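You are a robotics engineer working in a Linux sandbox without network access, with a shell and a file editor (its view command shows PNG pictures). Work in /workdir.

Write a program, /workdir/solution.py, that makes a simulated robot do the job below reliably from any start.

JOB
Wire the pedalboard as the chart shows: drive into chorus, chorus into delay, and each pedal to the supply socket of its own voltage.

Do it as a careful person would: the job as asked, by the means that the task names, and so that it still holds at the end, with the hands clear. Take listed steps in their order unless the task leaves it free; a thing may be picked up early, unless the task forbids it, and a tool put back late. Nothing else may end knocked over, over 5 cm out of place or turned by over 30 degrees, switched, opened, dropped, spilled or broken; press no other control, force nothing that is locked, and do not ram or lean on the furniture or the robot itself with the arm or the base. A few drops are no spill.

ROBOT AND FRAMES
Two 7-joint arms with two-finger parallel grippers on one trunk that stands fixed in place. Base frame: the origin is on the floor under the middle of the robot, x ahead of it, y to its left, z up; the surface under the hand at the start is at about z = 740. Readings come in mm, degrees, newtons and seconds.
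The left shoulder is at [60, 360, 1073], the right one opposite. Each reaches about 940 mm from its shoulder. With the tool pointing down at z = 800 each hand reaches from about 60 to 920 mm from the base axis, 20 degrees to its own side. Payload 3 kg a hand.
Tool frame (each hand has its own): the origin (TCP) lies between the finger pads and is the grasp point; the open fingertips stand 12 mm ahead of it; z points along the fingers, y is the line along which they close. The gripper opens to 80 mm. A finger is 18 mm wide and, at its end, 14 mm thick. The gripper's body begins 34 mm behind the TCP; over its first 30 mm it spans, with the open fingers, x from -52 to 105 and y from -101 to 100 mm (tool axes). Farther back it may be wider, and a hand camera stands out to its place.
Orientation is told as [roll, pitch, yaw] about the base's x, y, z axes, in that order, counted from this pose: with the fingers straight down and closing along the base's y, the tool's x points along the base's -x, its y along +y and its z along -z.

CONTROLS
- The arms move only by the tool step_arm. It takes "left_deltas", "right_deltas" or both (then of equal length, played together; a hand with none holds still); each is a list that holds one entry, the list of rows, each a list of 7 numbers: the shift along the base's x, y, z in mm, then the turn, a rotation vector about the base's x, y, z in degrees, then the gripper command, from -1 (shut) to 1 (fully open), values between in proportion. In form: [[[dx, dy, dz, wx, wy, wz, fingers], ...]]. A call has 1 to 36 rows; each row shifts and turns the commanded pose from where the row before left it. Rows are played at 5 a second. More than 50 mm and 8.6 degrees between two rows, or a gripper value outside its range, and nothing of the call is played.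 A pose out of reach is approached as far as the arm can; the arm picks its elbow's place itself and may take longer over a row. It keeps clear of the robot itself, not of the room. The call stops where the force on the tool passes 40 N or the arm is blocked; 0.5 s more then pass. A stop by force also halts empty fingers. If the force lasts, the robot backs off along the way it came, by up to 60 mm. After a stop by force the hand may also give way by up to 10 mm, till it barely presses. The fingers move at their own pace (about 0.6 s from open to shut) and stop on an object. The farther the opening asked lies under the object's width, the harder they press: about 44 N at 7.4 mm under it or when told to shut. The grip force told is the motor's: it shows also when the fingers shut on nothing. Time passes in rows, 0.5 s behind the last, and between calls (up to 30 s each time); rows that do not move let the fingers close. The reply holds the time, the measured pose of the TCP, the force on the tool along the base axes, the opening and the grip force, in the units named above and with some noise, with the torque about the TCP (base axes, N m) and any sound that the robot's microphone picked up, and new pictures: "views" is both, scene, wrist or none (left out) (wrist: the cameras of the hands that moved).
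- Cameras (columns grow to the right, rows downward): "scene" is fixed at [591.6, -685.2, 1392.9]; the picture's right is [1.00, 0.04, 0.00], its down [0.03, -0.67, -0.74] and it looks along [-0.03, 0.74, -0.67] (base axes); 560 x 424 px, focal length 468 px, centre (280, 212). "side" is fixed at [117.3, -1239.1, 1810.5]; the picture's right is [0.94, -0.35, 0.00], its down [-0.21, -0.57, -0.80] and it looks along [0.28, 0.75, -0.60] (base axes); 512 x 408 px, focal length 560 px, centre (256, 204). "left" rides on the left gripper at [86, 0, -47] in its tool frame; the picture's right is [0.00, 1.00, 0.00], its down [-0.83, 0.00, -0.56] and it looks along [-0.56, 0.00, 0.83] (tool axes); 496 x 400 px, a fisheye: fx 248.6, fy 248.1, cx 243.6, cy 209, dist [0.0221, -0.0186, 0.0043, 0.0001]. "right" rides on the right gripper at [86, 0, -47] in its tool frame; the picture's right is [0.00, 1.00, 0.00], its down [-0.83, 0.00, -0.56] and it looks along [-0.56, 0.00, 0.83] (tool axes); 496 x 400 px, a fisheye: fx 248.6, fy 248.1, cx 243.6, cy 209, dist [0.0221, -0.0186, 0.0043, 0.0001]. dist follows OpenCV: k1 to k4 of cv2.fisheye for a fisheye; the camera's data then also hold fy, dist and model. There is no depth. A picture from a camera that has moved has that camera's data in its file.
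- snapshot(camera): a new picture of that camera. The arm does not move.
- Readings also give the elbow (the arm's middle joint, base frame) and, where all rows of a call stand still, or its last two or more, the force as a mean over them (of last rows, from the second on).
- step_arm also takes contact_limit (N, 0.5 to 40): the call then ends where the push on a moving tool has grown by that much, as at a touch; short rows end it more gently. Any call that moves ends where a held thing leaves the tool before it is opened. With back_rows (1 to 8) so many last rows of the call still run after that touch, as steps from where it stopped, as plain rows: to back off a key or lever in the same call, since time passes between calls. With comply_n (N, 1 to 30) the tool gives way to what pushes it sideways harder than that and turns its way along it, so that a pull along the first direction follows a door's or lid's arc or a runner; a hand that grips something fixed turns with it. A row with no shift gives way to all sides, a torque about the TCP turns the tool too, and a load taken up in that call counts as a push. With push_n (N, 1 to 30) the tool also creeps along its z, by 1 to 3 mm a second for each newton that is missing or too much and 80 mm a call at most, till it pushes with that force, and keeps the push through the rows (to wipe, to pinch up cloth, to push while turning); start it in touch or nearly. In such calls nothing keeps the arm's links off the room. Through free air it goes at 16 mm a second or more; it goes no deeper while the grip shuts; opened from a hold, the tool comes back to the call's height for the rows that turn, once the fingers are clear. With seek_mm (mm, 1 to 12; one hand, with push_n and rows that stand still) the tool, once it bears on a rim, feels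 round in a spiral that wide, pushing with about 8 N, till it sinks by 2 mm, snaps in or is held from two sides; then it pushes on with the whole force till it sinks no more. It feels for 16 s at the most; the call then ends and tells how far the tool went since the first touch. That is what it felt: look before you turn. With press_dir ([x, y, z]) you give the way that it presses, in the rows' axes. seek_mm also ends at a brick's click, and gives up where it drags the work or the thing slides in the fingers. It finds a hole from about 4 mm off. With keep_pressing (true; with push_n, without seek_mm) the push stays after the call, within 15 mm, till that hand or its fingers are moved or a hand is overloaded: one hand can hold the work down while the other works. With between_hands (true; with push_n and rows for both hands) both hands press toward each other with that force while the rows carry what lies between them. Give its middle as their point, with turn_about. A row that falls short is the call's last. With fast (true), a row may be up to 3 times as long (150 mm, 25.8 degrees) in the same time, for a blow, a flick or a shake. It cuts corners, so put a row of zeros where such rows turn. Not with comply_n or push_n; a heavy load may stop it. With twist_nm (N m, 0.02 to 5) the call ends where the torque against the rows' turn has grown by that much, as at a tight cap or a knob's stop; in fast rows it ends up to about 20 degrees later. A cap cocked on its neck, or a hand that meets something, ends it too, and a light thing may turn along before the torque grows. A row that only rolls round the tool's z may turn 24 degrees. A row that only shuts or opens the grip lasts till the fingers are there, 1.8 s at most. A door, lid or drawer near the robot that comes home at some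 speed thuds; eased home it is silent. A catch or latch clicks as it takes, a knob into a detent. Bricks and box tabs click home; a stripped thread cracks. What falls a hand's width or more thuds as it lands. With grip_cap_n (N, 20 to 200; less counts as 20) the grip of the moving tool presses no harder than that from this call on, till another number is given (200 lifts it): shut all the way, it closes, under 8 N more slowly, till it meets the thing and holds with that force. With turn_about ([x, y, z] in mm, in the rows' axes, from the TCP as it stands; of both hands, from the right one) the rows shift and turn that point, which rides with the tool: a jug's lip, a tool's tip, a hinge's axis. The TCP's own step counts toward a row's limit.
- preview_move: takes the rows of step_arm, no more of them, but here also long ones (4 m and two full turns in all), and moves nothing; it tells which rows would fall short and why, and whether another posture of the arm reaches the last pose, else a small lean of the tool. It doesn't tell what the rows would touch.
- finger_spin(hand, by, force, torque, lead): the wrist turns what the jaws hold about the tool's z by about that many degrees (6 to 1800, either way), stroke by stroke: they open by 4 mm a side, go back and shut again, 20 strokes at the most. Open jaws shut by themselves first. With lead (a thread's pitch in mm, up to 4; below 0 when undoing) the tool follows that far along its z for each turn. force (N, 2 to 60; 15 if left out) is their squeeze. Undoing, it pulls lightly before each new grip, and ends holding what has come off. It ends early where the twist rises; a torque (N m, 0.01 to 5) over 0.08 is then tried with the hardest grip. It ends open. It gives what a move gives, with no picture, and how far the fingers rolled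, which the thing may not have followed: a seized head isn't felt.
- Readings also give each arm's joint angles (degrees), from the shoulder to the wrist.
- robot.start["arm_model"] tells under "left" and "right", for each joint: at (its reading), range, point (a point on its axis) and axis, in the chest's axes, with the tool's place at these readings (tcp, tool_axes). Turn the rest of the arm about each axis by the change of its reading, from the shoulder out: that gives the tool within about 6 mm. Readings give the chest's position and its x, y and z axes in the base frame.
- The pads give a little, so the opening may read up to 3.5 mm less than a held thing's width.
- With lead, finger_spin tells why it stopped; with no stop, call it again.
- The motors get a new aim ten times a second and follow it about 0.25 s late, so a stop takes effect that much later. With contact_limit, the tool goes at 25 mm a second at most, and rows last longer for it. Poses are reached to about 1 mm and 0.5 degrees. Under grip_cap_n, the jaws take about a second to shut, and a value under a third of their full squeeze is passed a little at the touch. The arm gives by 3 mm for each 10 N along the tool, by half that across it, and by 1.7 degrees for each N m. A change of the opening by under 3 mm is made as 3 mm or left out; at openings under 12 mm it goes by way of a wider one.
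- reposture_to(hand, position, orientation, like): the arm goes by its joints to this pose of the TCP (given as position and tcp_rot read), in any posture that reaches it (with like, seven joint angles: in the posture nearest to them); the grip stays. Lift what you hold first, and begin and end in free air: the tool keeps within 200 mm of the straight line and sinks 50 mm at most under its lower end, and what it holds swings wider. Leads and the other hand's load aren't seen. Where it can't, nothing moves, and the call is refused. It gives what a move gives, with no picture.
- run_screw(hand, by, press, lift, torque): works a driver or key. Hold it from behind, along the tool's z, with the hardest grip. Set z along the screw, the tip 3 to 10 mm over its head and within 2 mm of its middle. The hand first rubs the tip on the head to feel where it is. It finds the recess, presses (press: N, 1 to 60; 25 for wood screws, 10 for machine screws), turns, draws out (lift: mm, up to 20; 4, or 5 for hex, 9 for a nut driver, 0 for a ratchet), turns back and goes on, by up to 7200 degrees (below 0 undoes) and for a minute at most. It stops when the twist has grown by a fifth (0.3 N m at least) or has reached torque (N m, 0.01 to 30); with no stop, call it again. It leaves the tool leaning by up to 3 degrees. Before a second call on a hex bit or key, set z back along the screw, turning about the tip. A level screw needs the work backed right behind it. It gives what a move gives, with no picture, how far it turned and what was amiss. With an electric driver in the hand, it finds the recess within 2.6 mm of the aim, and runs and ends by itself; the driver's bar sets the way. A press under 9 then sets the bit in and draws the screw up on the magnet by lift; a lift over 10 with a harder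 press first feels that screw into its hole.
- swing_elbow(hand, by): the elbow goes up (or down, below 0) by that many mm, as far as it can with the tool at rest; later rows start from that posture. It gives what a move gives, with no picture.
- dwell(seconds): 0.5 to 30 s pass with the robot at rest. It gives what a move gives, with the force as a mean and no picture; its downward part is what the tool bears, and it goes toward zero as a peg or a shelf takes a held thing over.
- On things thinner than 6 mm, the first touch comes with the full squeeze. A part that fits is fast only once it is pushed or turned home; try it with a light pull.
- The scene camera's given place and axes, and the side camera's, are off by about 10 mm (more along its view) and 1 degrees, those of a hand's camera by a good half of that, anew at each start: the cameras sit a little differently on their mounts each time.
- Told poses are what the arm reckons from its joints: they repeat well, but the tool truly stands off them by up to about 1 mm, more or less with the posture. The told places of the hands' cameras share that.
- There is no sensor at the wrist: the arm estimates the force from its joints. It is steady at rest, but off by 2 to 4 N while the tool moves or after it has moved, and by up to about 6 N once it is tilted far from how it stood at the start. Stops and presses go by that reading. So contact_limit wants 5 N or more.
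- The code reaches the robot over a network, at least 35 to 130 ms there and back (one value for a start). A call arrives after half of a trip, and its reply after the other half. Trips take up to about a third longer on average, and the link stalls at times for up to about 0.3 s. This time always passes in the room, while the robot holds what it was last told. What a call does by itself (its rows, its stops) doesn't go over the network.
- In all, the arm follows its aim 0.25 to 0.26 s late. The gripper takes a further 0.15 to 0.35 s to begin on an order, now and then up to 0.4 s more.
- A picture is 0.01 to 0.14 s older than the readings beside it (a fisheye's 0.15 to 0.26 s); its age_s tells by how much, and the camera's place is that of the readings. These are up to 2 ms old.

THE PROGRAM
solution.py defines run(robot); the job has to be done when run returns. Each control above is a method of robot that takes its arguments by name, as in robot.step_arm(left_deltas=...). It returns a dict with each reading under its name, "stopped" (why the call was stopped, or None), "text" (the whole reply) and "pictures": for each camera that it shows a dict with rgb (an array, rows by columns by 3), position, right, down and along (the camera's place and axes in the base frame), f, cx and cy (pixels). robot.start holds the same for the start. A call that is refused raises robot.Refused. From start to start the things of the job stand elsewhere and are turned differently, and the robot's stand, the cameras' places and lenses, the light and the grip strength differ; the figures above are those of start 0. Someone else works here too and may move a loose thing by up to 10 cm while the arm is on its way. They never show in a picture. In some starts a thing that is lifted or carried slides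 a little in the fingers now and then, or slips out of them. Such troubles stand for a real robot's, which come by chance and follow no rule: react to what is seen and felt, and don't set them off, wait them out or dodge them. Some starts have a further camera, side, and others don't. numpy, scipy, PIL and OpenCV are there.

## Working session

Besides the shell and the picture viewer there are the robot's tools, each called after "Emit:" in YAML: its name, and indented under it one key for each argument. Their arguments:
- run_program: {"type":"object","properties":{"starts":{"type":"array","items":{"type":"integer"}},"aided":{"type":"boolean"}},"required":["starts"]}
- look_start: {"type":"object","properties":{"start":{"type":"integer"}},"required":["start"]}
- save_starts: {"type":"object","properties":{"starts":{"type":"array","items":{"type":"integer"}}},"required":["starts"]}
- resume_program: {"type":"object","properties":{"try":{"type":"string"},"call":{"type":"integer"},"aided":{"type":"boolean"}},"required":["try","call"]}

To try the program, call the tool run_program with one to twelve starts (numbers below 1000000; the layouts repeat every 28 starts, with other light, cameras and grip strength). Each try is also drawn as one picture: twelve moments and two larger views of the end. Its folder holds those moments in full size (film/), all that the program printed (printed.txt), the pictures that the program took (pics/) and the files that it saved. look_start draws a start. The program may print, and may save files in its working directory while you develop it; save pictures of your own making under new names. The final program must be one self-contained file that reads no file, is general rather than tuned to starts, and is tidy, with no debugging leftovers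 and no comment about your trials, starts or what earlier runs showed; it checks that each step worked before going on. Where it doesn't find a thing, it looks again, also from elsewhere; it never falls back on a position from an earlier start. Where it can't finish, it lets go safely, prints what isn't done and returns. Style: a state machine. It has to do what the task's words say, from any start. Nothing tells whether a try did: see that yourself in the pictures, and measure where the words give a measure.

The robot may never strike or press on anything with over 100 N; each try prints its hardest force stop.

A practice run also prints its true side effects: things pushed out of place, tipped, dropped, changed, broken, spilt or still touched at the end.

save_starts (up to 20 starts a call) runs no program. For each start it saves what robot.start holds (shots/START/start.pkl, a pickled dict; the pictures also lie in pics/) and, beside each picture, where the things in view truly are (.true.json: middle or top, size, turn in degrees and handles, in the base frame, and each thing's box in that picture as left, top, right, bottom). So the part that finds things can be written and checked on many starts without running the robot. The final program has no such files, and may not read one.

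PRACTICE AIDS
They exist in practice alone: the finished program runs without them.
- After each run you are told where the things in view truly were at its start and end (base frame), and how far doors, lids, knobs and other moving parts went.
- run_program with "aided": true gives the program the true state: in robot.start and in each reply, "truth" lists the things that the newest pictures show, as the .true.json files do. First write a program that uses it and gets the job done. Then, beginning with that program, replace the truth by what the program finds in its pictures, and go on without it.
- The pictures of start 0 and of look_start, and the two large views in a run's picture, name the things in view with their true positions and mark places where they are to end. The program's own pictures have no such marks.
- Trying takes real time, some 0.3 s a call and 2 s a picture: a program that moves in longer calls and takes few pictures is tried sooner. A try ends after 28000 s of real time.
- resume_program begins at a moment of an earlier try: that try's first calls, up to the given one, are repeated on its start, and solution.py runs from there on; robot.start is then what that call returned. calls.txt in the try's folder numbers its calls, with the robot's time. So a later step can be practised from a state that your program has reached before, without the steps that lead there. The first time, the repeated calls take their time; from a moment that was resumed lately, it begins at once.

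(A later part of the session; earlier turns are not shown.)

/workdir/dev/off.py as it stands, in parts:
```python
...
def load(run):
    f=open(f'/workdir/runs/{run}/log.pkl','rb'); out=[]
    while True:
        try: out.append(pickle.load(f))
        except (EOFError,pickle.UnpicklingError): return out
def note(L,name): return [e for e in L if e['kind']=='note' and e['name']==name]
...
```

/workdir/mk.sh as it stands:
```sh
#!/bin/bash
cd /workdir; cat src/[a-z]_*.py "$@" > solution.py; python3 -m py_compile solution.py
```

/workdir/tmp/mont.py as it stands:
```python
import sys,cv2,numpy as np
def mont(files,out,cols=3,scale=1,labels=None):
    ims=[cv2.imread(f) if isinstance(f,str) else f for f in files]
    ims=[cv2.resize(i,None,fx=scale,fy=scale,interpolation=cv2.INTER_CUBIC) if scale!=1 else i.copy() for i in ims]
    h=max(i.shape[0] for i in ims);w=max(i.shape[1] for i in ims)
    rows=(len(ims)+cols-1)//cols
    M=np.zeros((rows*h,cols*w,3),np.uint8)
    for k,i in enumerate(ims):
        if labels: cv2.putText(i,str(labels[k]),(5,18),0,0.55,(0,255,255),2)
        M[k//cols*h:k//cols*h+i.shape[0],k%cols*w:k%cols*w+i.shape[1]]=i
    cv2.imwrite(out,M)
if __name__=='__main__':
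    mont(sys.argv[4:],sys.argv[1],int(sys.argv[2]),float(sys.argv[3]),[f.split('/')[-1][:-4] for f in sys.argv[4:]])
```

```bash
cd /workdir && cat src/h_job.py dev/off.py dev/layouts.py
```

```text
# ---------------------------------------------------------------- the job

# Camera stands over the table, as distance in front of the boxes, height, pitch and shifts along them.
SURVEY_STANDS = ((165, 290, 18, (-115, 115)), (270, 290, 25, (-60, 170)), (110, 250, 5, (-170, 60)))
MOST_ROUNDS = 60                       # of looking at the table and acting
MOST_SETBACKS = 14                     # without a further plug seated


class State(enum.Enum):
    FIND_BOARD = enum.auto()
    SURVEY = enum.auto()
    APPROACH = enum.auto()
    GRIP = enum.auto()
    CARRY = enum.auto()
    INSERT = enum.auto()
    RELEASE = enum.auto()
    SET_DOWN = enum.auto()
    UNPLUG = enum.auto()
    RECOVER = enum.auto()
    CHECK_SOCKETS = enum.auto()
    FINISH = enum.auto()
    DONE = enum.auto()


class Job:
    """The state machine. Each state is a method of the same name that returns the next state or raises Trouble."""

    def __init__(self, robot):
        self.rig = Rig(robot)
        self.board, self.links = None, []
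        self.seated = set()                # sockets that hold their plug
        self.planner = self.plan = None
        self.held = None                   # the held plug's middle in tool axes, and the pitch that makes it level
        self.untouched = []                # the plugs as they lay before the present lead was hoisted
        self.expected = None               # where that lead's loose plug should lie
        self.setbacks = []                 # places where a grasp came to nothing
        self.rounds = self.troubles = 0

    def run(self):
        state = State.FIND_BOARD
        while state is not State.DONE:
            LOG.tag = state.name.lower()  #DEV
            try:
                state = getattr(self, state.name.lower())()
            except (Trouble, self.rig.robot.Refused) as trouble:
                print(f"{state.name}: {trouble}")
                self.troubles += 1
                state = State.FINISH if self.troubles > MOST_SETBACKS + 3 else State.RECOVER

    # ---- helpers

    def parking(self, hand):
        return pose([330, SIDE[hand] * 400, 1050])

    def idle_hand(self):
        return HANDS[1 - HANDS.index(self.plan.hand)]

    def holds(self):
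        return self.held is not None and self.rig.width(self.plan.hand) > self.plan.grasp.thickness - 4.5

    def carry_along(self, waypoints, stride=30.0, rest=1):
        self.rig.travel({self.plan.hand: waypoints}, stride, rest)
        if not self.holds():
            raise Trouble("the plug has left the fingers")

    def lower_to_table(self, target):
        """Goes down until the hand or its load touches something. Returns how far above `target` that is."""
        rig, hand = self.rig, self.plan.hand
        rig.travel({hand: [shifted(target, 15 * UP)]}, stride=25)
        rig.move({hand: [shifted(target, -6 * UP)]}, stride=2, contact_limit=6)
        return rig.pose(hand)[2] - target[2]

    def open_link(self):
        """The link to work on: one that is begun, else the next in the order of the task."""
        unfinished = [link for link in self.links if not self.seated.issuperset(link[1:])]
        return max(unfinished, key=lambda link: len(self.seated.intersection(link[1:])), default=None)

    # ---- states

    def find_board(self):
        rig = self.rig
        pedals = search_pedals(rig)
        if pedals is None:
            raise Trouble("the pedals aren't in sight")
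        board, views = first_board(rig, pedals)
        if board is None:
            raise Trouble("the sockets aren't in sight")
        views += calibration_views(rig, board)
        board, rig.mounts, _ = calibrate(views, board, rig.mounts)
        LOG.note("board", board=vars(board), mounts=rig.mounts, err=_)  #DEV
        self.links = read_wiring(views, board)
        self.board = board
        return State.SURVEY

    def survey(self):
        """Looks over the table, from further stands if need be, and plans the next move."""
        rig, board, link = self.rig, self.board, self.open_link()
        if rig.heard("pop") or link is None:
            return State.CHECK_SOCKETS
        self.rounds += 1
        if self.rounds > MOST_ROUNDS or self.troubles > MOST_SETBACKS:
            return State.FINISH
        kind, views = link[0], []
        free_leads = sum(other[0] is kind and not self.seated.intersection(other[1:]) for other in self.links)
        corners = np.array([board.place(out, board.middle() + left, 0)[:2] for out in (-125, 430) for left in (-450, 450)])
        rig.opening = {hand: 80.0 for hand in HANDS}
        for out, height, pitch, shifts in SURVEY_STANDS:
            for shift in shifts[::-1] if self.plan and self.plan.hand == "right" else shifts:
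                views += rig.look_from({hand: camera_pose(board.place(out, board.middle() + shift + SIDE[hand] * 230,
                                                                      TABLE_Z + height), board.yaw, pitch)
                                        for hand in HANDS})
            table = Map(views, board, corners.min(axis=0), corners.max(axis=0), 1.0, 5.0)
            self.planner = planner = Planner(rig, board, table, link, self.seated, self.setbacks)
            if planner.anchor:
                heel = board.socket(*planner.anchor) - (kind.body + kind.relief) * board.inward
                _, plug, certainty = sort_out(table, kind, free_leads, heel, self.suspicion)
                plugs = [plug] if plug and certainty > 5 else []
            else:
                plugs = self.untouched = sort_out(table, kind, free_leads)[0]
            LOG.survey(self, link, free_leads, plugs)  #DEV
            for plan in itertools.islice(planner.plans(plugs), 12):
                start = plan.grasp.pose(plan.yaw)
                if rig.reaches(plan.hand, [at_height(start, CLEAR_Z), start, *planner.withdrawal(start), *plan.way]):
                    self.plan = plan
                    LOG.plan(self)  #DEV
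                    return State.APPROACH
        if planner.anchor:
            return State.UNPLUG
        raise Trouble(f"no {kind.name} lead is to be had")

    def suspicion(self, plug):
        """What speaks against a plug being the loose end of the lead that is half plugged in."""
        unmoved = any(np.linalg.norm(plug.centre - old.centre) < 10 and abs(wrap(plug.heading - old.heading)) < 20
                      for old in self.untouched)
        return 15 * unmoved + (0 if self.expected is None else min(np.linalg.norm(plug.centre - self.expected) / 25, 10))

    def approach(self):
        """Goes over the chosen plug and places it exactly, in case it has been moved or was misjudged."""
        rig, plan = self.rig, self.plan
        plug = plan.grasp.plug
        above = at_height(plan.grasp.pose(plan.yaw), CLEAR_Z)
        above[4] = min(above[4], 15)
        rig.travel({plan.hand: [at_height(above, CLEAR_Z + 50), above], self.idle_hand(): [self.parking(self.idle_hand())]},
                   rest=4)
        table = Map([rig.look(plan.hand)], self.board, plug.centre - 75, plug.centre + 75, 0.5, plug.kind.diameter / 2)
        found = [seen for seen in find_plugs(table, plug.kind, margin=1.2, least=0.65)
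                 if np.linalg.norm(seen.centre - plug.centre) < 14 and abs(wrap(seen.heading - plug.heading)) < 25]
        LOG.close(self, found)  #DEV
        if not found:
            self.setbacks.append(plan.grasp.pose()[:2])
            raise Trouble("the plug isn't where it was seen")
        plan.grasp.plug = found[0]
        if self.planner.clearance(plan.grasp.pose(), plan.grasp.opening) < 3:
            self.setbacks.append(plan.grasp.pose()[:2])
            raise Trouble("the plug lies too near the board for this grasp")
        self.crowded = clutter(table, plug.kind, plan.grasp.pose()[:2], found[0].heading, plan.grasp.opening / 2 + 14) > 0.03
        return State.GRIP

    def grip(self):
        """Feels for the table and shuts the fingers just above it, or just above any cable beside the plug."""
        rig, plan = self.rig, self.plan
        grasp, hand = plan.grasp, plan.hand
        kind, target = grasp.plug.kind, grasp.pose(plan.yaw)
        self.setbacks.append(target[:2])
        rig.opening[hand] = grasp.opening
        rig.travel({hand: [at_height(target, CLEAR_Z - 5)]}, rest=2)
        touch = self.lower_to_table(target)
        if touch > kind.diameter / 2 + 3:
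            raise Trouble("the fingers came down on something beside the plug")
        lift = POWER.gauge + 0.4 if self.crowded and abs(grasp.pitch) <= 10 else 1.2
        rig.travel({hand: [shifted(target, max(touch + 0.6, min(touch, 0.8) + lift) * UP)]})
        rig.set_fingers(hand, 0.0)
        LOG.say("grip", touch=touch, crowded=self.crowded, w=rig.width(hand))  #DEV
        if not grasp.thickness - 4.5 < rig.width(hand) < kind.diameter + 0.5:
            raise Trouble(f"the fingers shut to {rig.width(hand)} mm, which isn't the plug")
        here = rig.pose(hand)
        middle = np.array([*grasp.plug.centre, TABLE_Z + kind.diameter / 2 + (touch / 2 if touch > 2 else touch)])
        self.held = ((middle - here[:3]) @ tool_axes(*here[3:]) * [1, 0, 1], grasp.pitch)
        return State.CARRY

    def carry(self):
        plan = self.plan
        way = self.planner.withdrawal(self.rig.aim[plan.hand])
        if plan.socket is None:
            self.carry_along(way)
            return State.SET_DOWN
        if plan.landing is None:
            self.carry_along(way + plan.way, rest=4)
        else:
            self.carry_along(way + plan.way[:1], stride=35, rest=4)
            self.expected = plan.landing
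            self.carry_along(plan.way[1:], rest=4)
        return State.INSERT

    def home_pose(self):
        """The pose at which the held plug is seated."""
        middle, pitch = self.held
        place = self.board.socket(*self.plan.socket) - self.plan.grasp.plug.kind.body / 2 * self.board.inward
        return pose(place - tool_axes(0, pitch, self.board.yaw) @ middle, self.board.yaw, pitch)

    def insert(self):
        """Feels the pin into its socket and pushes until the plug snaps home."""
        rig, hand, inward = self.rig, self.plan.hand, self.board.inward
        kind = self.plan.grasp.plug.kind
        for search in (5, 8):
            if kind is PATCH:
                measured = held_patch_plug(rig.look(hand))
                LOG.say("held", guess=self.held, measured=measured, fit=LOG.fit)  #DEV
                self.held = measured or self.held
            if not (-22 < self.held[1] < 10 and self.held[0][0] < 2):
                break
            home = self.home_pose()
            ready = shifted(home, -(kind.pin + 4) * inward)
            self.carry_along([at_height(ready, rig.aim[hand][2]), ready], stride=12)
            rig.heard("snap")
            rig.move({hand: []}, rest=4, push_n=20, seek_mm=search, press_dir=inward.tolist())
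            seated, short = rig.heard("snap"), (home - rig.pose(hand))[:3] @ inward
            LOG.say("seek", off=rig.pose(hand) - home, snap=seated, w=rig.width(hand))  #DEV
            if not seated and self.holds() and short < kind.pin - 3.5:
                self.push_home(home)
                seated, short = rig.heard("snap"), (home - rig.pose(hand))[:3] @ inward
                LOG.say("push", off=rig.pose(hand) - home, snap=seated, w=rig.width(hand))  #DEV
            if seated and short < 7:
                return State.RELEASE
            back = shifted(rig.pose(hand), (short - kind.pin - 12) * inward)
            self.carry_along([back, at_height(back, CARRY_Z)], stride=8, rest=4)
            rig.heard("pop")
        raise Trouble(f"the {kind.name} plug didn't go home")

    def push_home(self, home):
        """With the pin's tip in the socket, brings the plug into line and pushes it in."""
        rig, hand, inward = self.rig, self.plan.hand, self.board.inward
        here = rig.pose(hand)
        short = (home - here)[:3] @ inward
        if short > 20:
            straight = shifted(home, -short * inward)
            straight[4] = here[4] - math.degrees((here[2] - home[2]) / (short + 18))
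            rig.move({hand: [straight]}, stride=2)
            here = straight
        rig.move({hand: [shifted(here, (short + 9) * inward)]}, stride=3, contact_limit=28)
        rig.move({hand: [shifted(rig.pose(hand), -0.5 * inward)]})

    def release(self):
        rig, plan = self.rig, self.plan
        self.seated.add(plan.socket)
        self.held, self.troubles, self.setbacks = None, 0, []
        rig.set_fingers(plan.hand, plan.grasp.plug.kind.diameter + 6)
        rig.travel({plan.hand: [at_height(shifted(rig.aim[plan.hand], -3 * self.board.inward), CLEAR_Z)]}, stride=15)
        rig.opening[plan.hand] = 80.0
        rig.look_from({plan.hand: camera_pose(self.board.place(95, self.planner.left(plan.socket), TABLE_Z + 190), self.board.yaw)})  #DEV
        return State.SURVEY

    def set_down(self):
        rig, plan = self.rig, self.plan
        self.carry_along(plan.way[:1])
        self.lower_to_table(plan.way[1])
        rig.travel({plan.hand: [shifted(rig.aim[plan.hand], 1.5 * UP)]})
        self.held, self.expected = None, plan.way[1][:2]
        rig.set_fingers(plan.hand, plan.grasp.opening)
        rig.travel({plan.hand: [at_height(rig.aim[plan.hand], CLEAR_Z)]}, stride=25)
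        return State.SURVEY

    def unplug(self):
        raise Trouble("unplugging isn't written")

    def recover(self):
        """Lays down what is still held, or else brings empty hands up out of the way."""
        rig, plan = self.rig, self.plan
        if self.holds() and plan.socket is not None:
            plan.socket = None
            target = self.planner.resting_place(plan.hand, plan.grasp, rig.aim[plan.hand])
            if target is not None:
                plan.way = [at_height(target, CARRY_Z), target]
                return State.SET_DOWN
        self.held = None
        for hand in HANDS:
            if rig.opening[hand] < 1:
                rig.set_fingers(hand, rig.width(hand) + 8)
                self.expected = rig.pose(hand)[:2]
            if rig.aim[hand][2] < CLEAR_Z:
                rig.move({hand: [at_height(rig.aim[hand], CLEAR_Z + 10)]}, stride=20)
        return State.SURVEY if self.board else State.FIND_BOARD

    def check_sockets(self):
        return State.SURVEY if self.open_link() else State.FINISH

    def finish(self):
        rig = self.rig
        rig.opening = {hand: 80.0 for hand in HANDS}
        rig.move({hand: [at_height(rig.aim[hand], max(rig.aim[hand][2], CLEAR_Z + 50)), self.parking(hand)] for hand in HANDS})
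        undone = [f"{a[0]} to {b[0]}" for _, a, b in self.links if not self.seated.issuperset((a, b))]
        if not self.links:
            print("Not done: the board wasn't found, so nothing is wired.")
        else:
            print("Not done: " + ", ".join(undone) + "." if undone else "The pedalboard is wired.")
        rig.robot.snapshot(camera="scene")  #DEV
        return State.DONE


def run(robot):
    robot = LOG.wrap(robot)  #DEV
    Job(robot).run()
    LOG.end()  #DEV
import pickle,sys,glob,os
sys.path.insert(0,'/workdir/tmp')
from mont import mont
exec(''.join(open(f).read() for f in sorted(glob.glob('/workdir/src/[a-z]_*.py'))))
def load(run):
    f=open(f'/workdir/runs/{run}/log.pkl','rb'); out=[]
    while True:
        try: out.append(pickle.load(f))
        except (EOFError,pickle.UnpicklingError): return out
def note(L,name): return [e for e in L if e['kind']=='note' and e['name']==name]
def getboard(L,name='board'):
    n=note(L,name)[0]; b=n['board']; return Board(b['origin'],b['yaw'],b['offsets']), n.get('mounts')
def views(L,tags=None,mounts=None):
    out=[]
    for e in L:
        if e['kind']=='look' and (tags is None or any(e['tag'].startswith(t) for t in tags)):
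            v=View(e['hand'],e['picture'],e['mount'] if mounts is None else mounts[e['hand']],e['pose'],e['width']); v.e=e; out.append(v)
    return out

def draw(table,plugs,scale=1,layer=None):
    im=table.rgb[...,::-1].copy() if layer is None else cv2.cvtColor((np.clip(layer,0,1)*255).astype(np.uint8),cv2.COLOR_GRAY2BGR)
    if scale!=1: im=cv2.resize(im,None,fx=scale,fy=scale)
    im=np.ascontiguousarray(im[::-1,::-1]); H,W=im.shape[:2]
    px=lambda p:np.round(np.array([W-1,H-1])-((np.asarray(p)[...,:2]-table.low)/table.step*scale)[...,::-1]).astype(np.int32)
    cols=[(255,0,0),(0,200,0),(0,200,255),(255,0,255),(255,255,0),(0,128,255)]
    for k,p in enumerate(plugs):
        c=cols[k%6]; k_=p.kind
        cv2.polylines(im,[px(placed(np.array([[-13.5,-1],[13.5,-1],[k_.nose,0],[13.5,1],[-13.5,1]])*[1,k_.diameter/2+1],p.centre,p.heading))],True,c,1)
        cv2.putText(im,'%d:%.2f'%(k,p.score),tuple(map(int,px(p.centre)+[-20,-12])),0,0.4,c,1)
        if getattr(p,'cable',None) is not None: cv2.polylines(im,[px(p.cable)],False,c,1)
    return im

np.set_printoptions(suppress=True,precision=1,linewidth=200)
import json,glob,numpy as np
DY=[200,250,100,300,200,150,200,200,200,250,200,200,150,250,250,250,200,250,300,250,100,150,200,200,200,300,200,250]
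FX=[680,730,730,680,780,780,680,680,730,780,680,680,680,730,780,780,680,730,730,730,680,680,680,680,680,730,680,730]
def leads(i):
    best=max((json.load(open(f))['things'] for f in glob.glob(f'/workdir/shots/{i}/pics/*.true.json')),key=lambda t:sum('plug' in x['name'] for x in t))
    out=[]
    for t in best:
        if 'lead' in t['name']: out.append(dict(kind=t['name'][:5],ends=np.array(t['corners'])[:,:2],plugs=[]))
        elif 'plug' in t['name']:
            c=np.array(t['centre'][:2]); e=out[-1]['ends']; e=e[np.argmin(np.linalg.norm(e-c,axis=1))]
            out[-1]['plugs'].append((c,np.degrees(np.arctan2(*(c-e)[::-1]))))
    return out
```

```bash
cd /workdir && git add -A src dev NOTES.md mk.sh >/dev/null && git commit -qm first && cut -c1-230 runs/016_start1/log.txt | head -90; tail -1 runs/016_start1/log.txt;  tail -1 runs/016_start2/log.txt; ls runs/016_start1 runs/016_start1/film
```

```text
1019  807 end real=3452.4 cpu=130.2
2582 2486 end real=5446.5 cpu=323.5
runs/016_start1:
calls.txt
film
film.png
log.pkl
log.txt
pics
printed.txt
solution.py

runs/016_start1/film:
00_0s.png
01_34s.png
02_62s.png
03_104s.png
04_155s.png
05_199s.png
06_283s.png
07_361s.png
08_501s.png
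09_689s.png
10_765s.png
11_807s.pngbash: git: command not found
```

View /workdir/runs/016_start1/film.png

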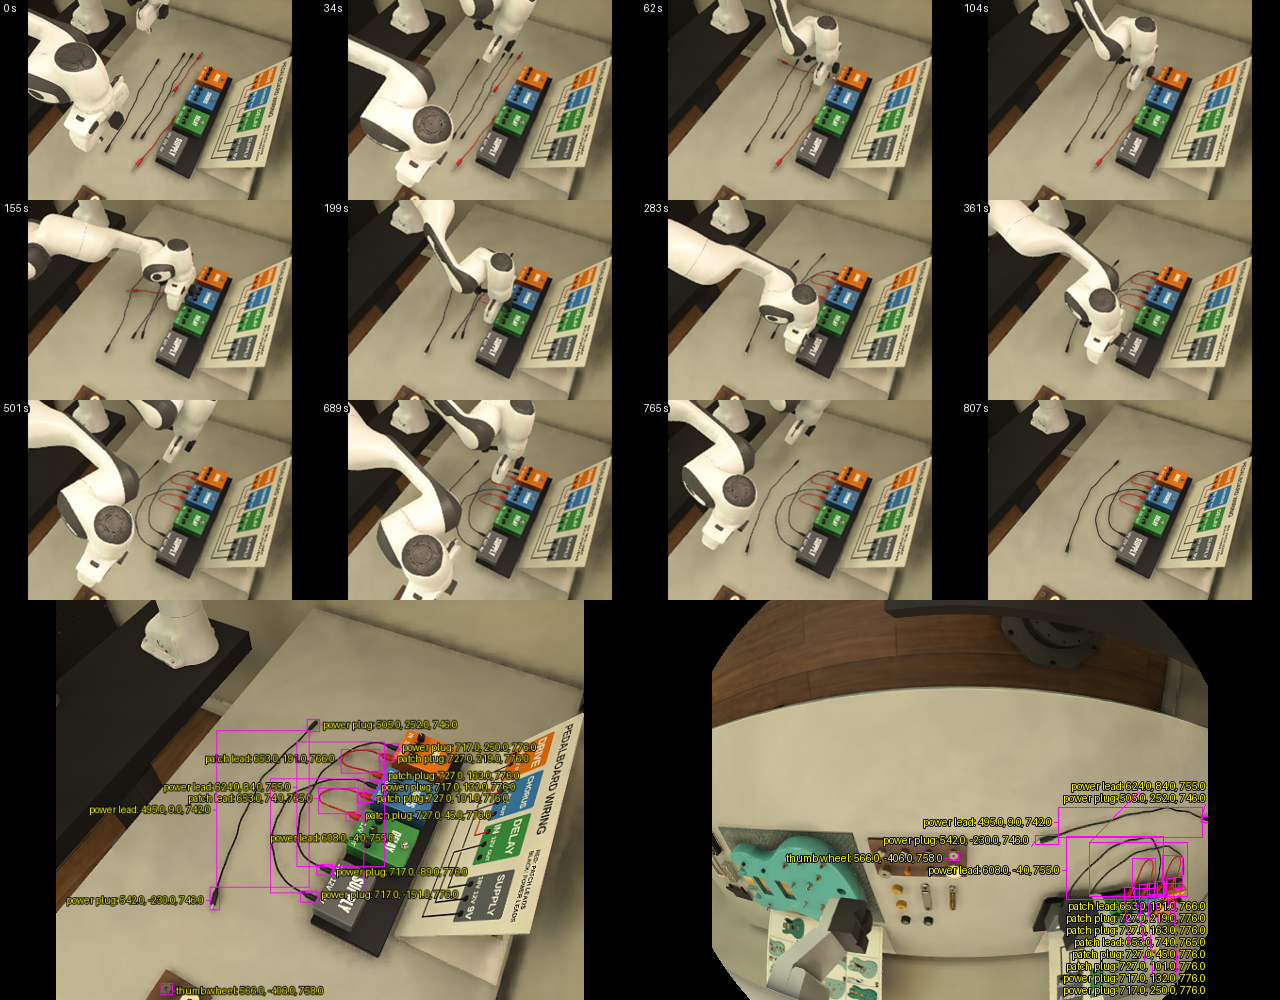

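```bash
cd /workdir && mkdir -p old && cp -r src old/src01 && cut -c1-230 runs/016_start1/log.txt | head -75
```

```text
 37   37 survey link=patch plugs=(681,-220@-100:0.99 720,9@83:0.89 680,377@84:0.97 659,145@-94:0.97) costs=(55.1) exp=None
 38   37 PLAN hand=left plug=680,377@84:0.97 g=(-2.5 0 0) yaw=84.5 to=(drive 2) cost=1.4
 40   43 close found=(680,380@85:0.95)
 45   52 grip touch=0.6 crowded=False w=12.9
 48   60 held guess=([-2.3 -0.   5.5] 0) measured=([-1.  -0.7  6.6] -5.2) fit=-2.2
 50   69 seek off=[ 2.  -0.2  0.5  0.1  3.   0.1] snap=True w=12.9
 60   80 survey link=patch plugs=(487,219@178:0.99) costs=(7.2 36.3 48.0) exp=[483.9 178. ]
 61   80 PLAN hand=left plug=487,219@178:0.99 g=(-2.5 0 0) yaw=-182.2 to=(chorus 0) cost=2.4
 63   88 close found=(486,218@178:0.94)
 68   97 grip touch=0.3 crowded=False w=12.9
 70  104 held guess=([-2.9  0.   6.2] 0) measured=([-1.1 -0.8  5. ] -7.3) fit=-2.4
 72  112 seek off=[ 2.1  0.   0.8  0.6  3.9 -0.1] snap=True w=12.9
 82  124 survey link=patch plugs=(680,-220@-100:0.99 720,9@83:0.92) costs=(49.2) exp=[483.9 178. ]
 83  124 PLAN hand=right plug=680,-220@-100:0.99 g=(-2.5 0 -10) yaw=-99.6 to=(chorus 2) cost=13.7
 85  129 close found=(679,-224@-100:0.94)
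 90  138 grip touch=-0.2 crowded=False w=12.9
 93  146 held guess=([-1.4 -0.   7.7] -10) measured=([ 1.4 -1.   6.9] -13.1) fit=-2.3
 95  155 seek off=[ 2.1 -0.  -0.3 -1.2  3.4  0.3] snap=True w=12.9
105  167 survey link=patch plugs=(496,55@-151:0.97) costs=(5.0 26.8 32.2) exp=[483.8  59.9]
106  167 PLAN hand=left plug=496,55@-151:0.97 g=(-2.5 0 0) yaw=-151.2 to=(delay 0) cost=6.5
108  174 close found=(494,54@-150:0.96)
113  183 grip touch=4.0 crowded=True w=12.6
115  189 held guess=([-2.7  0.   7.5] 0) measured=([ 0.1 -0.9  8.9] -5.2) fit=-2.4
117  199 seek off=[ 2.8 -0.2 -0.   0.8  4.6 -0.1] snap=True w=12.6
127  210 survey link=power plugs=(606,-136@-90:1.00 603,351@82:0.93 543,-232@-81:0.96 505,252@82:0.96 637,-118@-74:1.00 641,370@89:0.94) costs=(54.0) exp=[483.8  59.9]
128  210 PLAN hand=left plug=641,370@89:0.94 g=(-2.5 0 0) yaw=88.8 to=(drive 1) cost=1.0
130  218 close found=(642,373@90:0.99)
135  227 grip touch=0.5 crowded=False w=9.7
139  245 seek off=[ 2.4  0.7  0.3 -0.2  1.   0. ] snap=True w=9.7
149  256 survey link=power plugs=(458,-56@-71:0.90) costs=(11.1 40.5 46.6) exp=[370.8 -59.3]
150  256 PLAN hand=right plug=458,-56@-71:0.90 g=(-2.5 0 0) yaw=-71.4 to=(supply 0) cost=4.5
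152  263 close found=(458,-59@-71:0.96)
157  272 grip touch=0.0 crowded=False w=9.8
160  282 seek off=[ 2.6  0.8 -0.3 -0.1  0.9  0. ] snap=True w=9.7
170  293 survey link=power plugs=(603,-136@-85:1.00 603,351@82:0.92 543,-231@-76:0.98 505,252@82:0.96) costs=(48.9) exp=[370.8 -59.3]
171  293 PLAN hand=left plug=603,351@82:0.92 g=(-2.5 0 0) yaw=81.8 to=(chorus 1) cost=1.5
173  301 close found=(603,355@82:0.96)
178  310 grip touch=0.3 crowded=False w=9.7
182  328 seek off=[2.4 0.8 0.5 0.7 1.8 0.4] snap=True w=9.7
192  339 survey link=power plugs=(389,-136@-118:0.89) costs=(7.6 47.1 63.8) exp=[ 370.7 -177.5]
193  339 PLAN hand=right plug=389,-136@-118:0.89 g=(-2.5 0 0) yaw=-118.1 to=(supply 2) cost=3.3
195  347 close found=(386,-139@-119:0.98)
200  356 grip touch=0.4 crowded=False w=9.8
203  368 seek off=[ 3.3  0.6 -0.3 -0.3  0.7  0. ] snap=True w=9.8
213  379 survey link=power plugs=(542,-230@-69:0.98 505,252@82:0.97) costs=(47.0) exp=[ 370.7 -177.5]
231  388 survey link=power plugs=(542,-230@-69:0.98 505,251@81:0.92) costs=(47.0) exp=[ 370.7 -177.5]
249  398 survey link=power plugs=(542,-230@-69:0.98 505,251@81:0.92) costs=(47.0) exp=[ 370.7 -177.5]
267  410 survey link=power plugs=(542,-230@-69:0.98 505,252@82:0.96) costs=(46.9) exp=[ 370.7 -177.5]
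285  419 survey link=power plugs=(542,-230@-68:0.98 505,251@82:0.91) costs=(47.0) exp=[ 370.7 -177.5]
303  428 survey link=power plugs=(542,-230@-68:0.98 505,251@82:0.91) costs=(47.0) exp=[ 370.7 -177.5]
321  439 survey link=power plugs=(542,-230@-69:0.98 505,252@82:0.97) costs=(47.0) exp=[ 370.7 -177.5]
339  449 survey link=power plugs=(542,-230@-68:0.98 505,251@81:0.95) costs=(47.1) exp=[ 370.7 -177.5]
357  458 survey link=power plugs=(542,-230@-68:0.98 505,251@81:0.95) costs=(47.1) exp=[ 370.7 -177.5]
375  469 survey link=power plugs=(542,-230@-69:0.98 505,252@81:0.95) costs=(47.4) exp=[ 370.7 -177.5]
393  478 survey link=power plugs=(542,-230@-69:0.99 505,251@81:0.94) costs=(46.8) exp=[ 370.7 -177.5]
411  487 survey link=power plugs=(542,-230@-69:0.99 505,251@81:0.94) costs=(46.8) exp=[ 370.7 -177.5]
429  498 survey link=power plugs=(542,-230@-69:0.98 505,252@81:0.96) costs=(46.9) exp=[ 370.7 -177.5]
447  508 survey link=power plugs=(542,-230@-69:0.98 505,251@81:0.96) costs=(47.1) exp=[ 370.7 -177.5]
465  517 survey link=power plugs=(542,-230@-69:0.98 505,251@81:0.96) costs=(47.1) exp=[ 370.7 -177.5]
483  527 survey link=power plugs=(542,-230@-69:0.98 505,252@82:0.96) costs=(46.9) exp=[ 370.7 -177.5]
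501  536 survey link=power plugs=(542,-230@-68:0.97 505,251@81:0.94) costs=(47.3) exp=[ 370.7 -177.5]
519  546 survey link=power plugs=(542,-230@-68:0.97 505,251@81:0.94) costs=(47.3) exp=[ 370.7 -177.5]
537  557 survey link=power plugs=(542,-230@-69:0.98 505,252@81:0.96) costs=(46.7) exp=[ 370.7 -177.5]
555  566 survey link=power plugs=(542,-230@-69:0.98 505,251@82:0.94) costs=(47.2) exp=[ 370.7 -177.5]
573  575 survey link=power plugs=(542,-230@-69:0.98 505,251@82:0.94) costs=(47.2) exp=[ 370.7 -177.5]
591  586 survey link=power plugs=(542,-230@-69:0.99 505,252@82:0.96) costs=(46.9) exp=[ 370.7 -177.5]
609  595 survey link=power plugs=(542,-230@-69:0.99 505,251@81:0.95) costs=(46.8) exp=[ 370.7 -177.5]
627  604 survey link=power plugs=(542,-230@-69:0.99 505,251@81:0.95) costs=(46.8) exp=[ 370.7 -177.5]
645  614 survey link=power plugs=(542,-230@-70:0.99 505,252@82:0.96) costs=(46.9) exp=[ 370.7 -177.5]
663  623 survey link=power plugs=(542,-230@-69:0.99 505,251@82:0.95) costs=(47.0) exp=[ 370.7 -177.5]
681  632 survey link=power plugs=(542,-230@-69:0.99 505,251@82:0.95) costs=(47.0) exp=[ 370.7 -177.5]
699  643 survey link=power plugs=(542,-230@-69:0.99 505,252@81:0.96) costs=(47.1) exp=[ 370.7 -177.5]
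717  652 survey link=power plugs=(542,-230@-69:0.99 505,251@82:0.94) costs=(47.2) exp=[ 370.7 -177.5]
735  661 survey link=power plugs=(542,-230@-69:0.99 505,251@82:0.94) costs=(47.2) exp=[ 370.7 -177.5]
753  671 survey link=power plugs=(542,-230@-69:0.98 505,252@81:0.95) costs=(47.4) exp=[ 370.7 -177.5]
```

```bash
cd /workdir && cut -c1-230 runs/016_start2/log.txt | head -70
```

```text
 37   35 survey link=patch plugs=(679,-396@-92:0.99 687,-164@87:0.99 710,-23@-99:0.94 750,205@76:0.94) costs=(48.4) exp=None
 38   35 PLAN hand=right plug=679,-396@-92:0.99 g=(-2.5 0 -10) yaw=-91.6 to=(drive 2) cost=4.6
 40   40 close found=(678,-401@-92:0.95)
 45   49 grip touch=0.4 crowded=False w=12.8
 48   57 held guess=([-1.2 -0.   7.2] -10) measured=([ 3.1 -0.8  6.3] -12.4) fit=-2.1
 60   73 survey link=patch plugs=(710,-23@-100:0.93 750,206@76:0.93 572,81@1:1.00) costs=(62.7) exp=[576.4  71. ]
 61   73 PLAN hand=left plug=572,81@1:1.00 g=(-2.5 0 0) yaw=0.7 to=(drive 2) cost=3.5
 63   77 close found=(575,81@-0:0.97)
 68   86 grip touch=0.4 crowded=False w=12.8
 71   92 held guess=([-2.8  0.   6. ] 0) measured=([-0.  -0.7  5.1] -5.0) fit=-2.2
 73  102 seek off=[ 1.5 -0.3  1.   0.5  4.1  0. ] snap=True w=12.8
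 83  112 survey link=patch plugs=(604,-99@-88:1.00) costs=(8.2 33.5 44.0) exp=[519.  -44.1]
 85  112 PLAN hand=right plug=604,-99@-88:1.00 g=(-2.5 0 -10) yaw=-87.9 to=(chorus 0) cost=2.7
 87  118 close found=(604,-104@-87:0.94)
 92  126 grip touch=0.6 crowded=False w=12.6
 94  130 held guess=([-0.4 -0.   7.5] -10) measured=([ 2.9 -0.3  6.4] -12.0) fit=-2.1
106  149 survey link=patch plugs=(556,-49@-95:1.00) costs=(5.3 46.0 47.2) exp=[559.4 -46.5]
107  149 PLAN hand=left plug=556,-49@-95:1.00 g=(-2.5 0 0) yaw=-95.0 to=(chorus 0) cost=2.2
109  154 close found=(557,-50@-95:0.97)
114  162 grip touch=0.2 crowded=False w=12.6
116  167 held guess=([-2.3  0.   6.2] 0) measured=([ 1.4 -0.2  5.2] -5.5) fit=-2.3
118  175 seek off=[1.8 0.7 0.6 0.2 3.5 0. ] snap=True w=12.8
128  186 survey link=patch plugs=(750,205@76:0.94 710,-23@-99:0.93) costs=(47.3) exp=[559.4 -46.5]
129  186 PLAN hand=left plug=750,205@76:0.94 g=(-2.5 0 30) yaw=76.2 to=[578.  248.6 754.9   0.   30.   76.2] cost=26.6
131  192 close found=(749,208@76:0.99)
136  200 grip touch=-0.1 crowded=False w=12.8
149  218 survey link=patch plugs=(577,249@82:1.00 673,70@-30:0.90) costs=(46.7) exp=[578.  248.6]
167  225 survey link=patch plugs=(577,249@82:1.00 673,70@-30:0.90) costs=(46.7) exp=[578.  248.6]
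185  234 survey link=patch plugs=(577,249@82:1.00 672,71@-29:0.94) costs=(46.7) exp=[578.  248.6]
186  234 PLAN hand=left plug=577,249@82:1.00 g=(-2.5 0 -10) yaw=81.7 to=(chorus 2) cost=3.6
188  241 close found=(578,254@82:0.96)
193  250 grip touch=0.4 crowded=False w=12.8
196  257 held guess=([-0.8 -0.   7.5] -10) measured=([ 2.7 -0.7  7.1] -14.4) fit=-2.1
208  273 survey link=patch plugs=(575,-48@-2:1.00 366,-127@-138:0.88) costs=(46.9) exp=[576.5 -49. ]
209  273 PLAN hand=right plug=575,-48@-2:1.00 g=(-2.5 0 0) yaw=-1.5 to=(chorus 2) cost=2.6
211  277 close found=(578,-47@-3:0.95)
216  286 grip touch=0.2 crowded=False w=12.8
219  292 held guess=([-2.1  0.   6.2] 0) measured=([ 1.2 -1.1  7.8] -27.7) fit=-2.3
231  308 survey link=patch plugs=(538,-224@-30:0.99 573,-88@-2:0.86) costs=(49.8) exp=[ 576.6 -109. ]
238  308 PLAN hand=left plug=573,-88@-2:0.86 g=(-2.5 0 -10) yaw=-1.8 to=(chorus 2) cost=6.8
240  313 close found=(576,-87@-5:0.95)
245  322 grip touch=0.2 crowded=False w=12.8
248  328 held guess=([-1.5 -0.   7.7] -10) measured=([ 1.6 -0.5  4.2] -22.3) fit=-2.1
260  344 survey link=patch plugs=(715,72@1:0.61 720,11@-0:0.59) costs=(69.2) exp=[576.5 -29. ]
266  351 survey link=patch plugs=(716,10@1:0.63 715,72@1:0.61) costs=(69.4) exp=[576.5 -29. ]
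272  360 survey link=patch plugs=(712,84@161:0.65) costs=(74.3) exp=[576.5 -29. ]
274  360 PLAN hand=left plug=712,84@161:0.65 g=(36 -12 30) yaw=-211.0 to=[ 548.   109.6  754.9    0.    30.  -211. ] cost=56.1
276  372 close found=()
282  381 survey link=patch plugs=(715,73@4:0.63 716,11@0:0.61) costs=(69.0) exp=[576.5 -29. ]
288  388 survey link=patch plugs=(715,73@4:0.63 716,11@1:0.63) costs=(68.9) exp=[576.5 -29. ]
294  397 survey link=patch plugs=(715,17@-159:0.58) costs=(76.2) exp=[576.5 -29. ]
300  406 survey link=patch plugs=(717,11@0:0.64 716,73@2:0.62) costs=(68.2) exp=[576.5 -29. ]
306  413 survey link=patch plugs=(717,11@0:0.74 716,73@2:0.62) costs=(64.9) exp=[576.5 -29. ]
312  421 survey link=patch plugs=(716,19@-3:0.76 716,81@1:0.73) costs=(70.4) exp=[576.5 -29. ]
318  430 survey link=patch plugs=(715,11@0:0.60 720,73@2:0.59) costs=(70.1) exp=[576.5 -29. ]
324  438 survey link=patch plugs=(715,11@2:0.68 720,73@2:0.59) costs=(67.6) exp=[576.5 -29. ]
330  447 survey link=patch plugs=(715,17@-160:0.61) costs=(75.4) exp=[576.5 -29. ]
331  447 PLAN hand=left plug=715,17@-160:0.61 g=(13 -12 42) yaw=-172.4 to=[ 566.    29.3  754.9    0.    42.  -172.4] cost=51.9
333  456 close found=()
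339  465 survey link=patch plugs=(720,74@2:0.60 720,11@-0:0.58) costs=(68.9) exp=[576.5 -29. ]
345  472 survey link=patch plugs=(716,11@0:0.71 720,74@2:0.60) costs=(66.2) exp=[576.5 -29. ]
351  481 survey link=patch plugs=(715,17@-161:0.60) costs=(75.6) exp=[576.5 -29. ]
352  481 PLAN hand=left plug=715,17@-161:0.60 g=(13 -12 42) yaw=-172.6 to=[ 566.    29.4  754.9    0.    42.  -172.6] cost=64.2
354  490 close found=()
360  498 survey link=patch plugs=(716,73@3:0.63 716,11@0:0.62) costs=(68.8) exp=[576.5 -29. ]
366  505 survey link=patch plugs=(716,11@0:0.70 716,73@3:0.63) costs=(66.4) exp=[576.5 -29. ]
372  513 survey link=patch plugs=(715,18@-162:0.61) costs=(75.2) exp=[576.5 -29. ]
373  513 PLAN hand=left plug=715,18@-162:0.61 g=(13 -12 42) yaw=-173.7 to=[ 566.    29.6  754.9    0.    42.  -173.7] cost=75.9
375  522 close found=()
381  531 survey link=patch plugs=(721,73@2:0.60 720,11@-0:0.60) costs=(68.5) exp=[576.5 -29. ]
```

```bash
cd /workdir && cat > tmp/a1.py <<'E'
exec(open('/workdir/dev/off.py').read())
L=load('016_start1')
n=0
for e in note(L,'preview'):
    if 213<e['call']<227:
        print(e['call'],e['hand'],e['text'][:420]); 
        if n<3 or n==8: print(np.array(e['waypoints']))
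        n+=1
for e in L:
    if e['kind']=='move' and e['stopped'] and 'force' in e['stopped'] : print(e['call'],e['tag'],e['stopped'][:300], e['reading']['left_contact_force'],e['reading']['right_contact_force'])
E
python3 tmp/a1.py; ls -la --time-style=full-iso runs/016_start1/pics | sed -n '4,6p;100,101p'; nproc; ps aux --sort=-%cpu | head -5
```

```text
214 right right hand would fall short: row 4, 5, 6 (row 4: the arm would meet the other arm; short by 188.0 mm and 3.0 degrees; another posture of the arm reaches the last pose)
[[ 541.  -227.9  840.     0.     0.   -68.9]
 [ 541.  -227.9  752.     0.     0.   -68.9]
 [ 541.  -227.9  822.     0.     0.   -68.9]
 [ 415.1  112.2 1260.     0.     0.   -60. ]
 [ 453.6   45.5 1149.7    0.     0.   -60. ]
 [ 493.5  -20.4 1047.5    0.     0.   -52.7]
 [ 548.2  -74.1  955.1    0.     0.   -35.1]
 [ 616.7 -108.5  876.1    0.     0.   -17.6]
 [ 692.5 -120.4  822.     0.     0.    -0. ]]
215 right right hand would fall short: row 1, 2, 3, 4, 5, 6, 7 (row 1: the arm would meet the other arm; short by 275.0 mm and 41.0 degrees; another posture of the arm reaches the last pose)
[[ 504.3  249.6  840.     0.     0.    81.7]
 [ 504.3  249.6  752.     0.     0.    81.7]
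 [ 504.3  249.6  822.     0.     0.    81.7]
 [ 415.1  112.2 1260.     0.     0.   -60. ]
 [ 453.6   45.5 1149.7    0.     0.   -60. ]
 [ 493.5  -20.4 1047.5    0.     0.   -52.7]
 [ 548.2  -74.1  955.1    0.     0.   -35.1]
 [ 616.7 -108.5  876.1    0.     0.   -17.6]
 [ 692.5 -120.4  822.     0.     0.    -0. ]]
216 right right hand would fall short: row 4, 5, 6 (row 4: the arm would meet the other arm; short by 212.0 mm and 3.0 degrees; another posture of the arm reaches the last pose)
[[ 541.  -227.9  840.     0.   -10.   -68.9]
 [ 541.  -227.9  753.4    0.   -10.   -68.9]
 [ 541.  -227.9  822.     0.   -10.   -68.9]
 [ 415.1  112.2 1260.     0.   -10.   -60. ]
 [ 453.6   45.5 1149.7    0.   -10.   -60. ]
 [ 493.5  -20.4 1047.5    0.   -10.   -52.7]
 [ 548.2  -74.1  955.1    0.   -10.   -35.1]
 [ 616.7 -108.5  876.1    0.   -10.   -17.6]
 [ 692.5 -120.4  822.     0.   -10.    -0. ]]
217 right right hand would fall short: row 4, 5, 6 (row 4: the arm would meet the other arm; short by 194.0 mm and 1.0 degrees; another posture of the arm reaches the last pose)
218 right right hand would fall short: row 4, 5, 6 (row 4: the arm would meet the other arm; short by 190.0 mm and 7.0 degrees; another posture of the arm reaches the last pose)
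219 right right hand would fall short: row 1, 2, 3, 4, 5, 6, 7, 8 (row 1: the arm would meet the other arm; short by 243.0 mm and 37.0 degrees; another posture of the arm reaches the last pose)
220 right right hand would fall short: row 1, 2, 3, 4, 5, 6, 7 (row 1: the arm would meet the other arm; short by 278.0 mm and 47.0 degrees; another posture of the arm reaches the last pose)
221 right right hand would fall short: row 1, 2, 3, 4, 5, 6, 7 (row 1: the arm would meet the other arm; short by 273.0 mm and 35.0 degrees; another posture of the arm reaches the last pose)
222 right right hand would fall short: row 4, 5, 6 (row 4: the arm would meet the other arm; short by 213.0 mm and 1.0 degrees; another posture of the arm reaches the last pose)
[[ 541.  -227.9  840.     0.   -10.   -56.9]
 [ 541.  -227.9  753.4    0.   -10.   -56.9]
 [ 541.  -227.9  822.     0.   -10.   -56.9]
 [ 415.1  112.2 1260.     0.   -10.   -60. ]
 [ 453.6   45.5 1149.7    0.   -10.   -60. ]
 [ 493.5  -20.4 1047.5    0.   -10.   -52.7]
 [ 548.2  -74.1  955.1    0.   -10.   -35.1]
 [ 616.7 -108.5  876.1    0.   -10.   -17.6]
 [ 692.5 -120.4  822.     0.   -10.    -0. ]]
223 right right hand would fall short: row 4, 5, 6 (row 4: the arm would meet the other arm; short by 200.0 mm and 7.0 degrees; another posture of the arm reaches the last pose)
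224 right right hand would fall short: row 1, 2, 3, 4, 5, 6, 7 (row 1: the arm would meet the other arm; short by 245.0 mm and 42.0 degrees; another posture of the arm reaches the last pose)
225 right right hand would fall short: row 1, 2, 3, 4, 5, 6, 7 (row 1: the arm would meet the other arm; short by 243.0 mm and 32.0 degrees; another posture of the arm reaches the last pose)
43 grip stopped in row 11 (left hand): the force on the tool changed by as much as was asked; the commanded pose now lies on the row's line, as far along as the tool got [-0.1, 0.3, 0.5] [1.4, -1.9, -2.9]
66 grip stopped in row 9 (left hand): the force on the tool changed by as much as was asked; the commanded pose now lies on the row's line, as far along as the tool got [1.1, -0.2, 0.6] [0.9, 0.2, -1.9]
88 grip stopped in row 10 (right hand): the force on the tool changed by as much as was asked; the commanded pose now lies on the row's line, as far along as the tool got [1.6, -0.2, -0.1] [1.3, 1.2, -1.5]
111 grip stopped in row 9 (left hand): the force on the tool changed by as much as was asked; the commanded pose now lies on the row's line, as far along as the tool got [0.7, 0.9, 1.9] [0.4, -0.1, -2.0]
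133 grip stopped in row 11 (left hand): the force on the tool changed by as much as was asked; the commanded pose now lies on the row's line, as far along as the tool got [-0.2, 0.9, -0.7] [0.4, -1.1, -1.4]
155 grip stopped in row 10 (right hand): the force on the tool changed by as much as was asked; the commanded pose now lies on the row's line, as far along as the tool got [0.9, 1.6, 0.0] [2.1, -1.7, -1.2]
176 grip stopped in row 9 (left hand): the force on the tool passed its limit at 40 N (the readings are from after the stop); the commanded pose is now the measured one [0.2, 0.3, -0.8] [1.0, 1.1, -1.8]
198 grip stopped in row 10 (right hand): the force on the tool changed by as much as was asked; the commanded pose now lies on the row's line, as far along as the tool got [-0.6, -0.8, -0.8] [-0.2, 0.6, -1.7]
-rw-r--r-- 1 agent agent    269 1970-01-01 00:00:00.000000000 +0000 000_left.json
-rw-r--r-- 1 agent agent 230675 1970-01-01 00:00:00.000000000 +0000 000_left.png
-rw-r--r-- 1 agent agent    270 1970-01-01 00:00:00.000000000 +0000 000_right.json
-rw-r--r-- 1 agent agent    268 1970-01-01 00:00:00.000000000 +0000 1033_left.json
-rw-r--r-- 1 agent agent 215293 1970-01-01 00:00:00.000000000 +0000 1033_left.png
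2
USER       PID %CPU %MEM    VSZ   RSS TTY      STAT START   TIME COMMAND
root         1  0.2  0.2  62000 11392 ?        S<Ll 07:48   0:21 /process_api --firecracker-init --addr 0.0.0.0:2024 --max-ws-buffer-size 32768 --block-local-connections --log-vsock-port 5002 --control-vsock-port 5001 --listen-vsock-port 2024 --tcp-readiness-only --auth-required
root      2666  0.1  0.0      0     0 ?        I    10:42   0:00 [kdamond.0]
root        43  0.0  0.0      0     0 ?        SN   07:48   0:04 [khugepaged]
```

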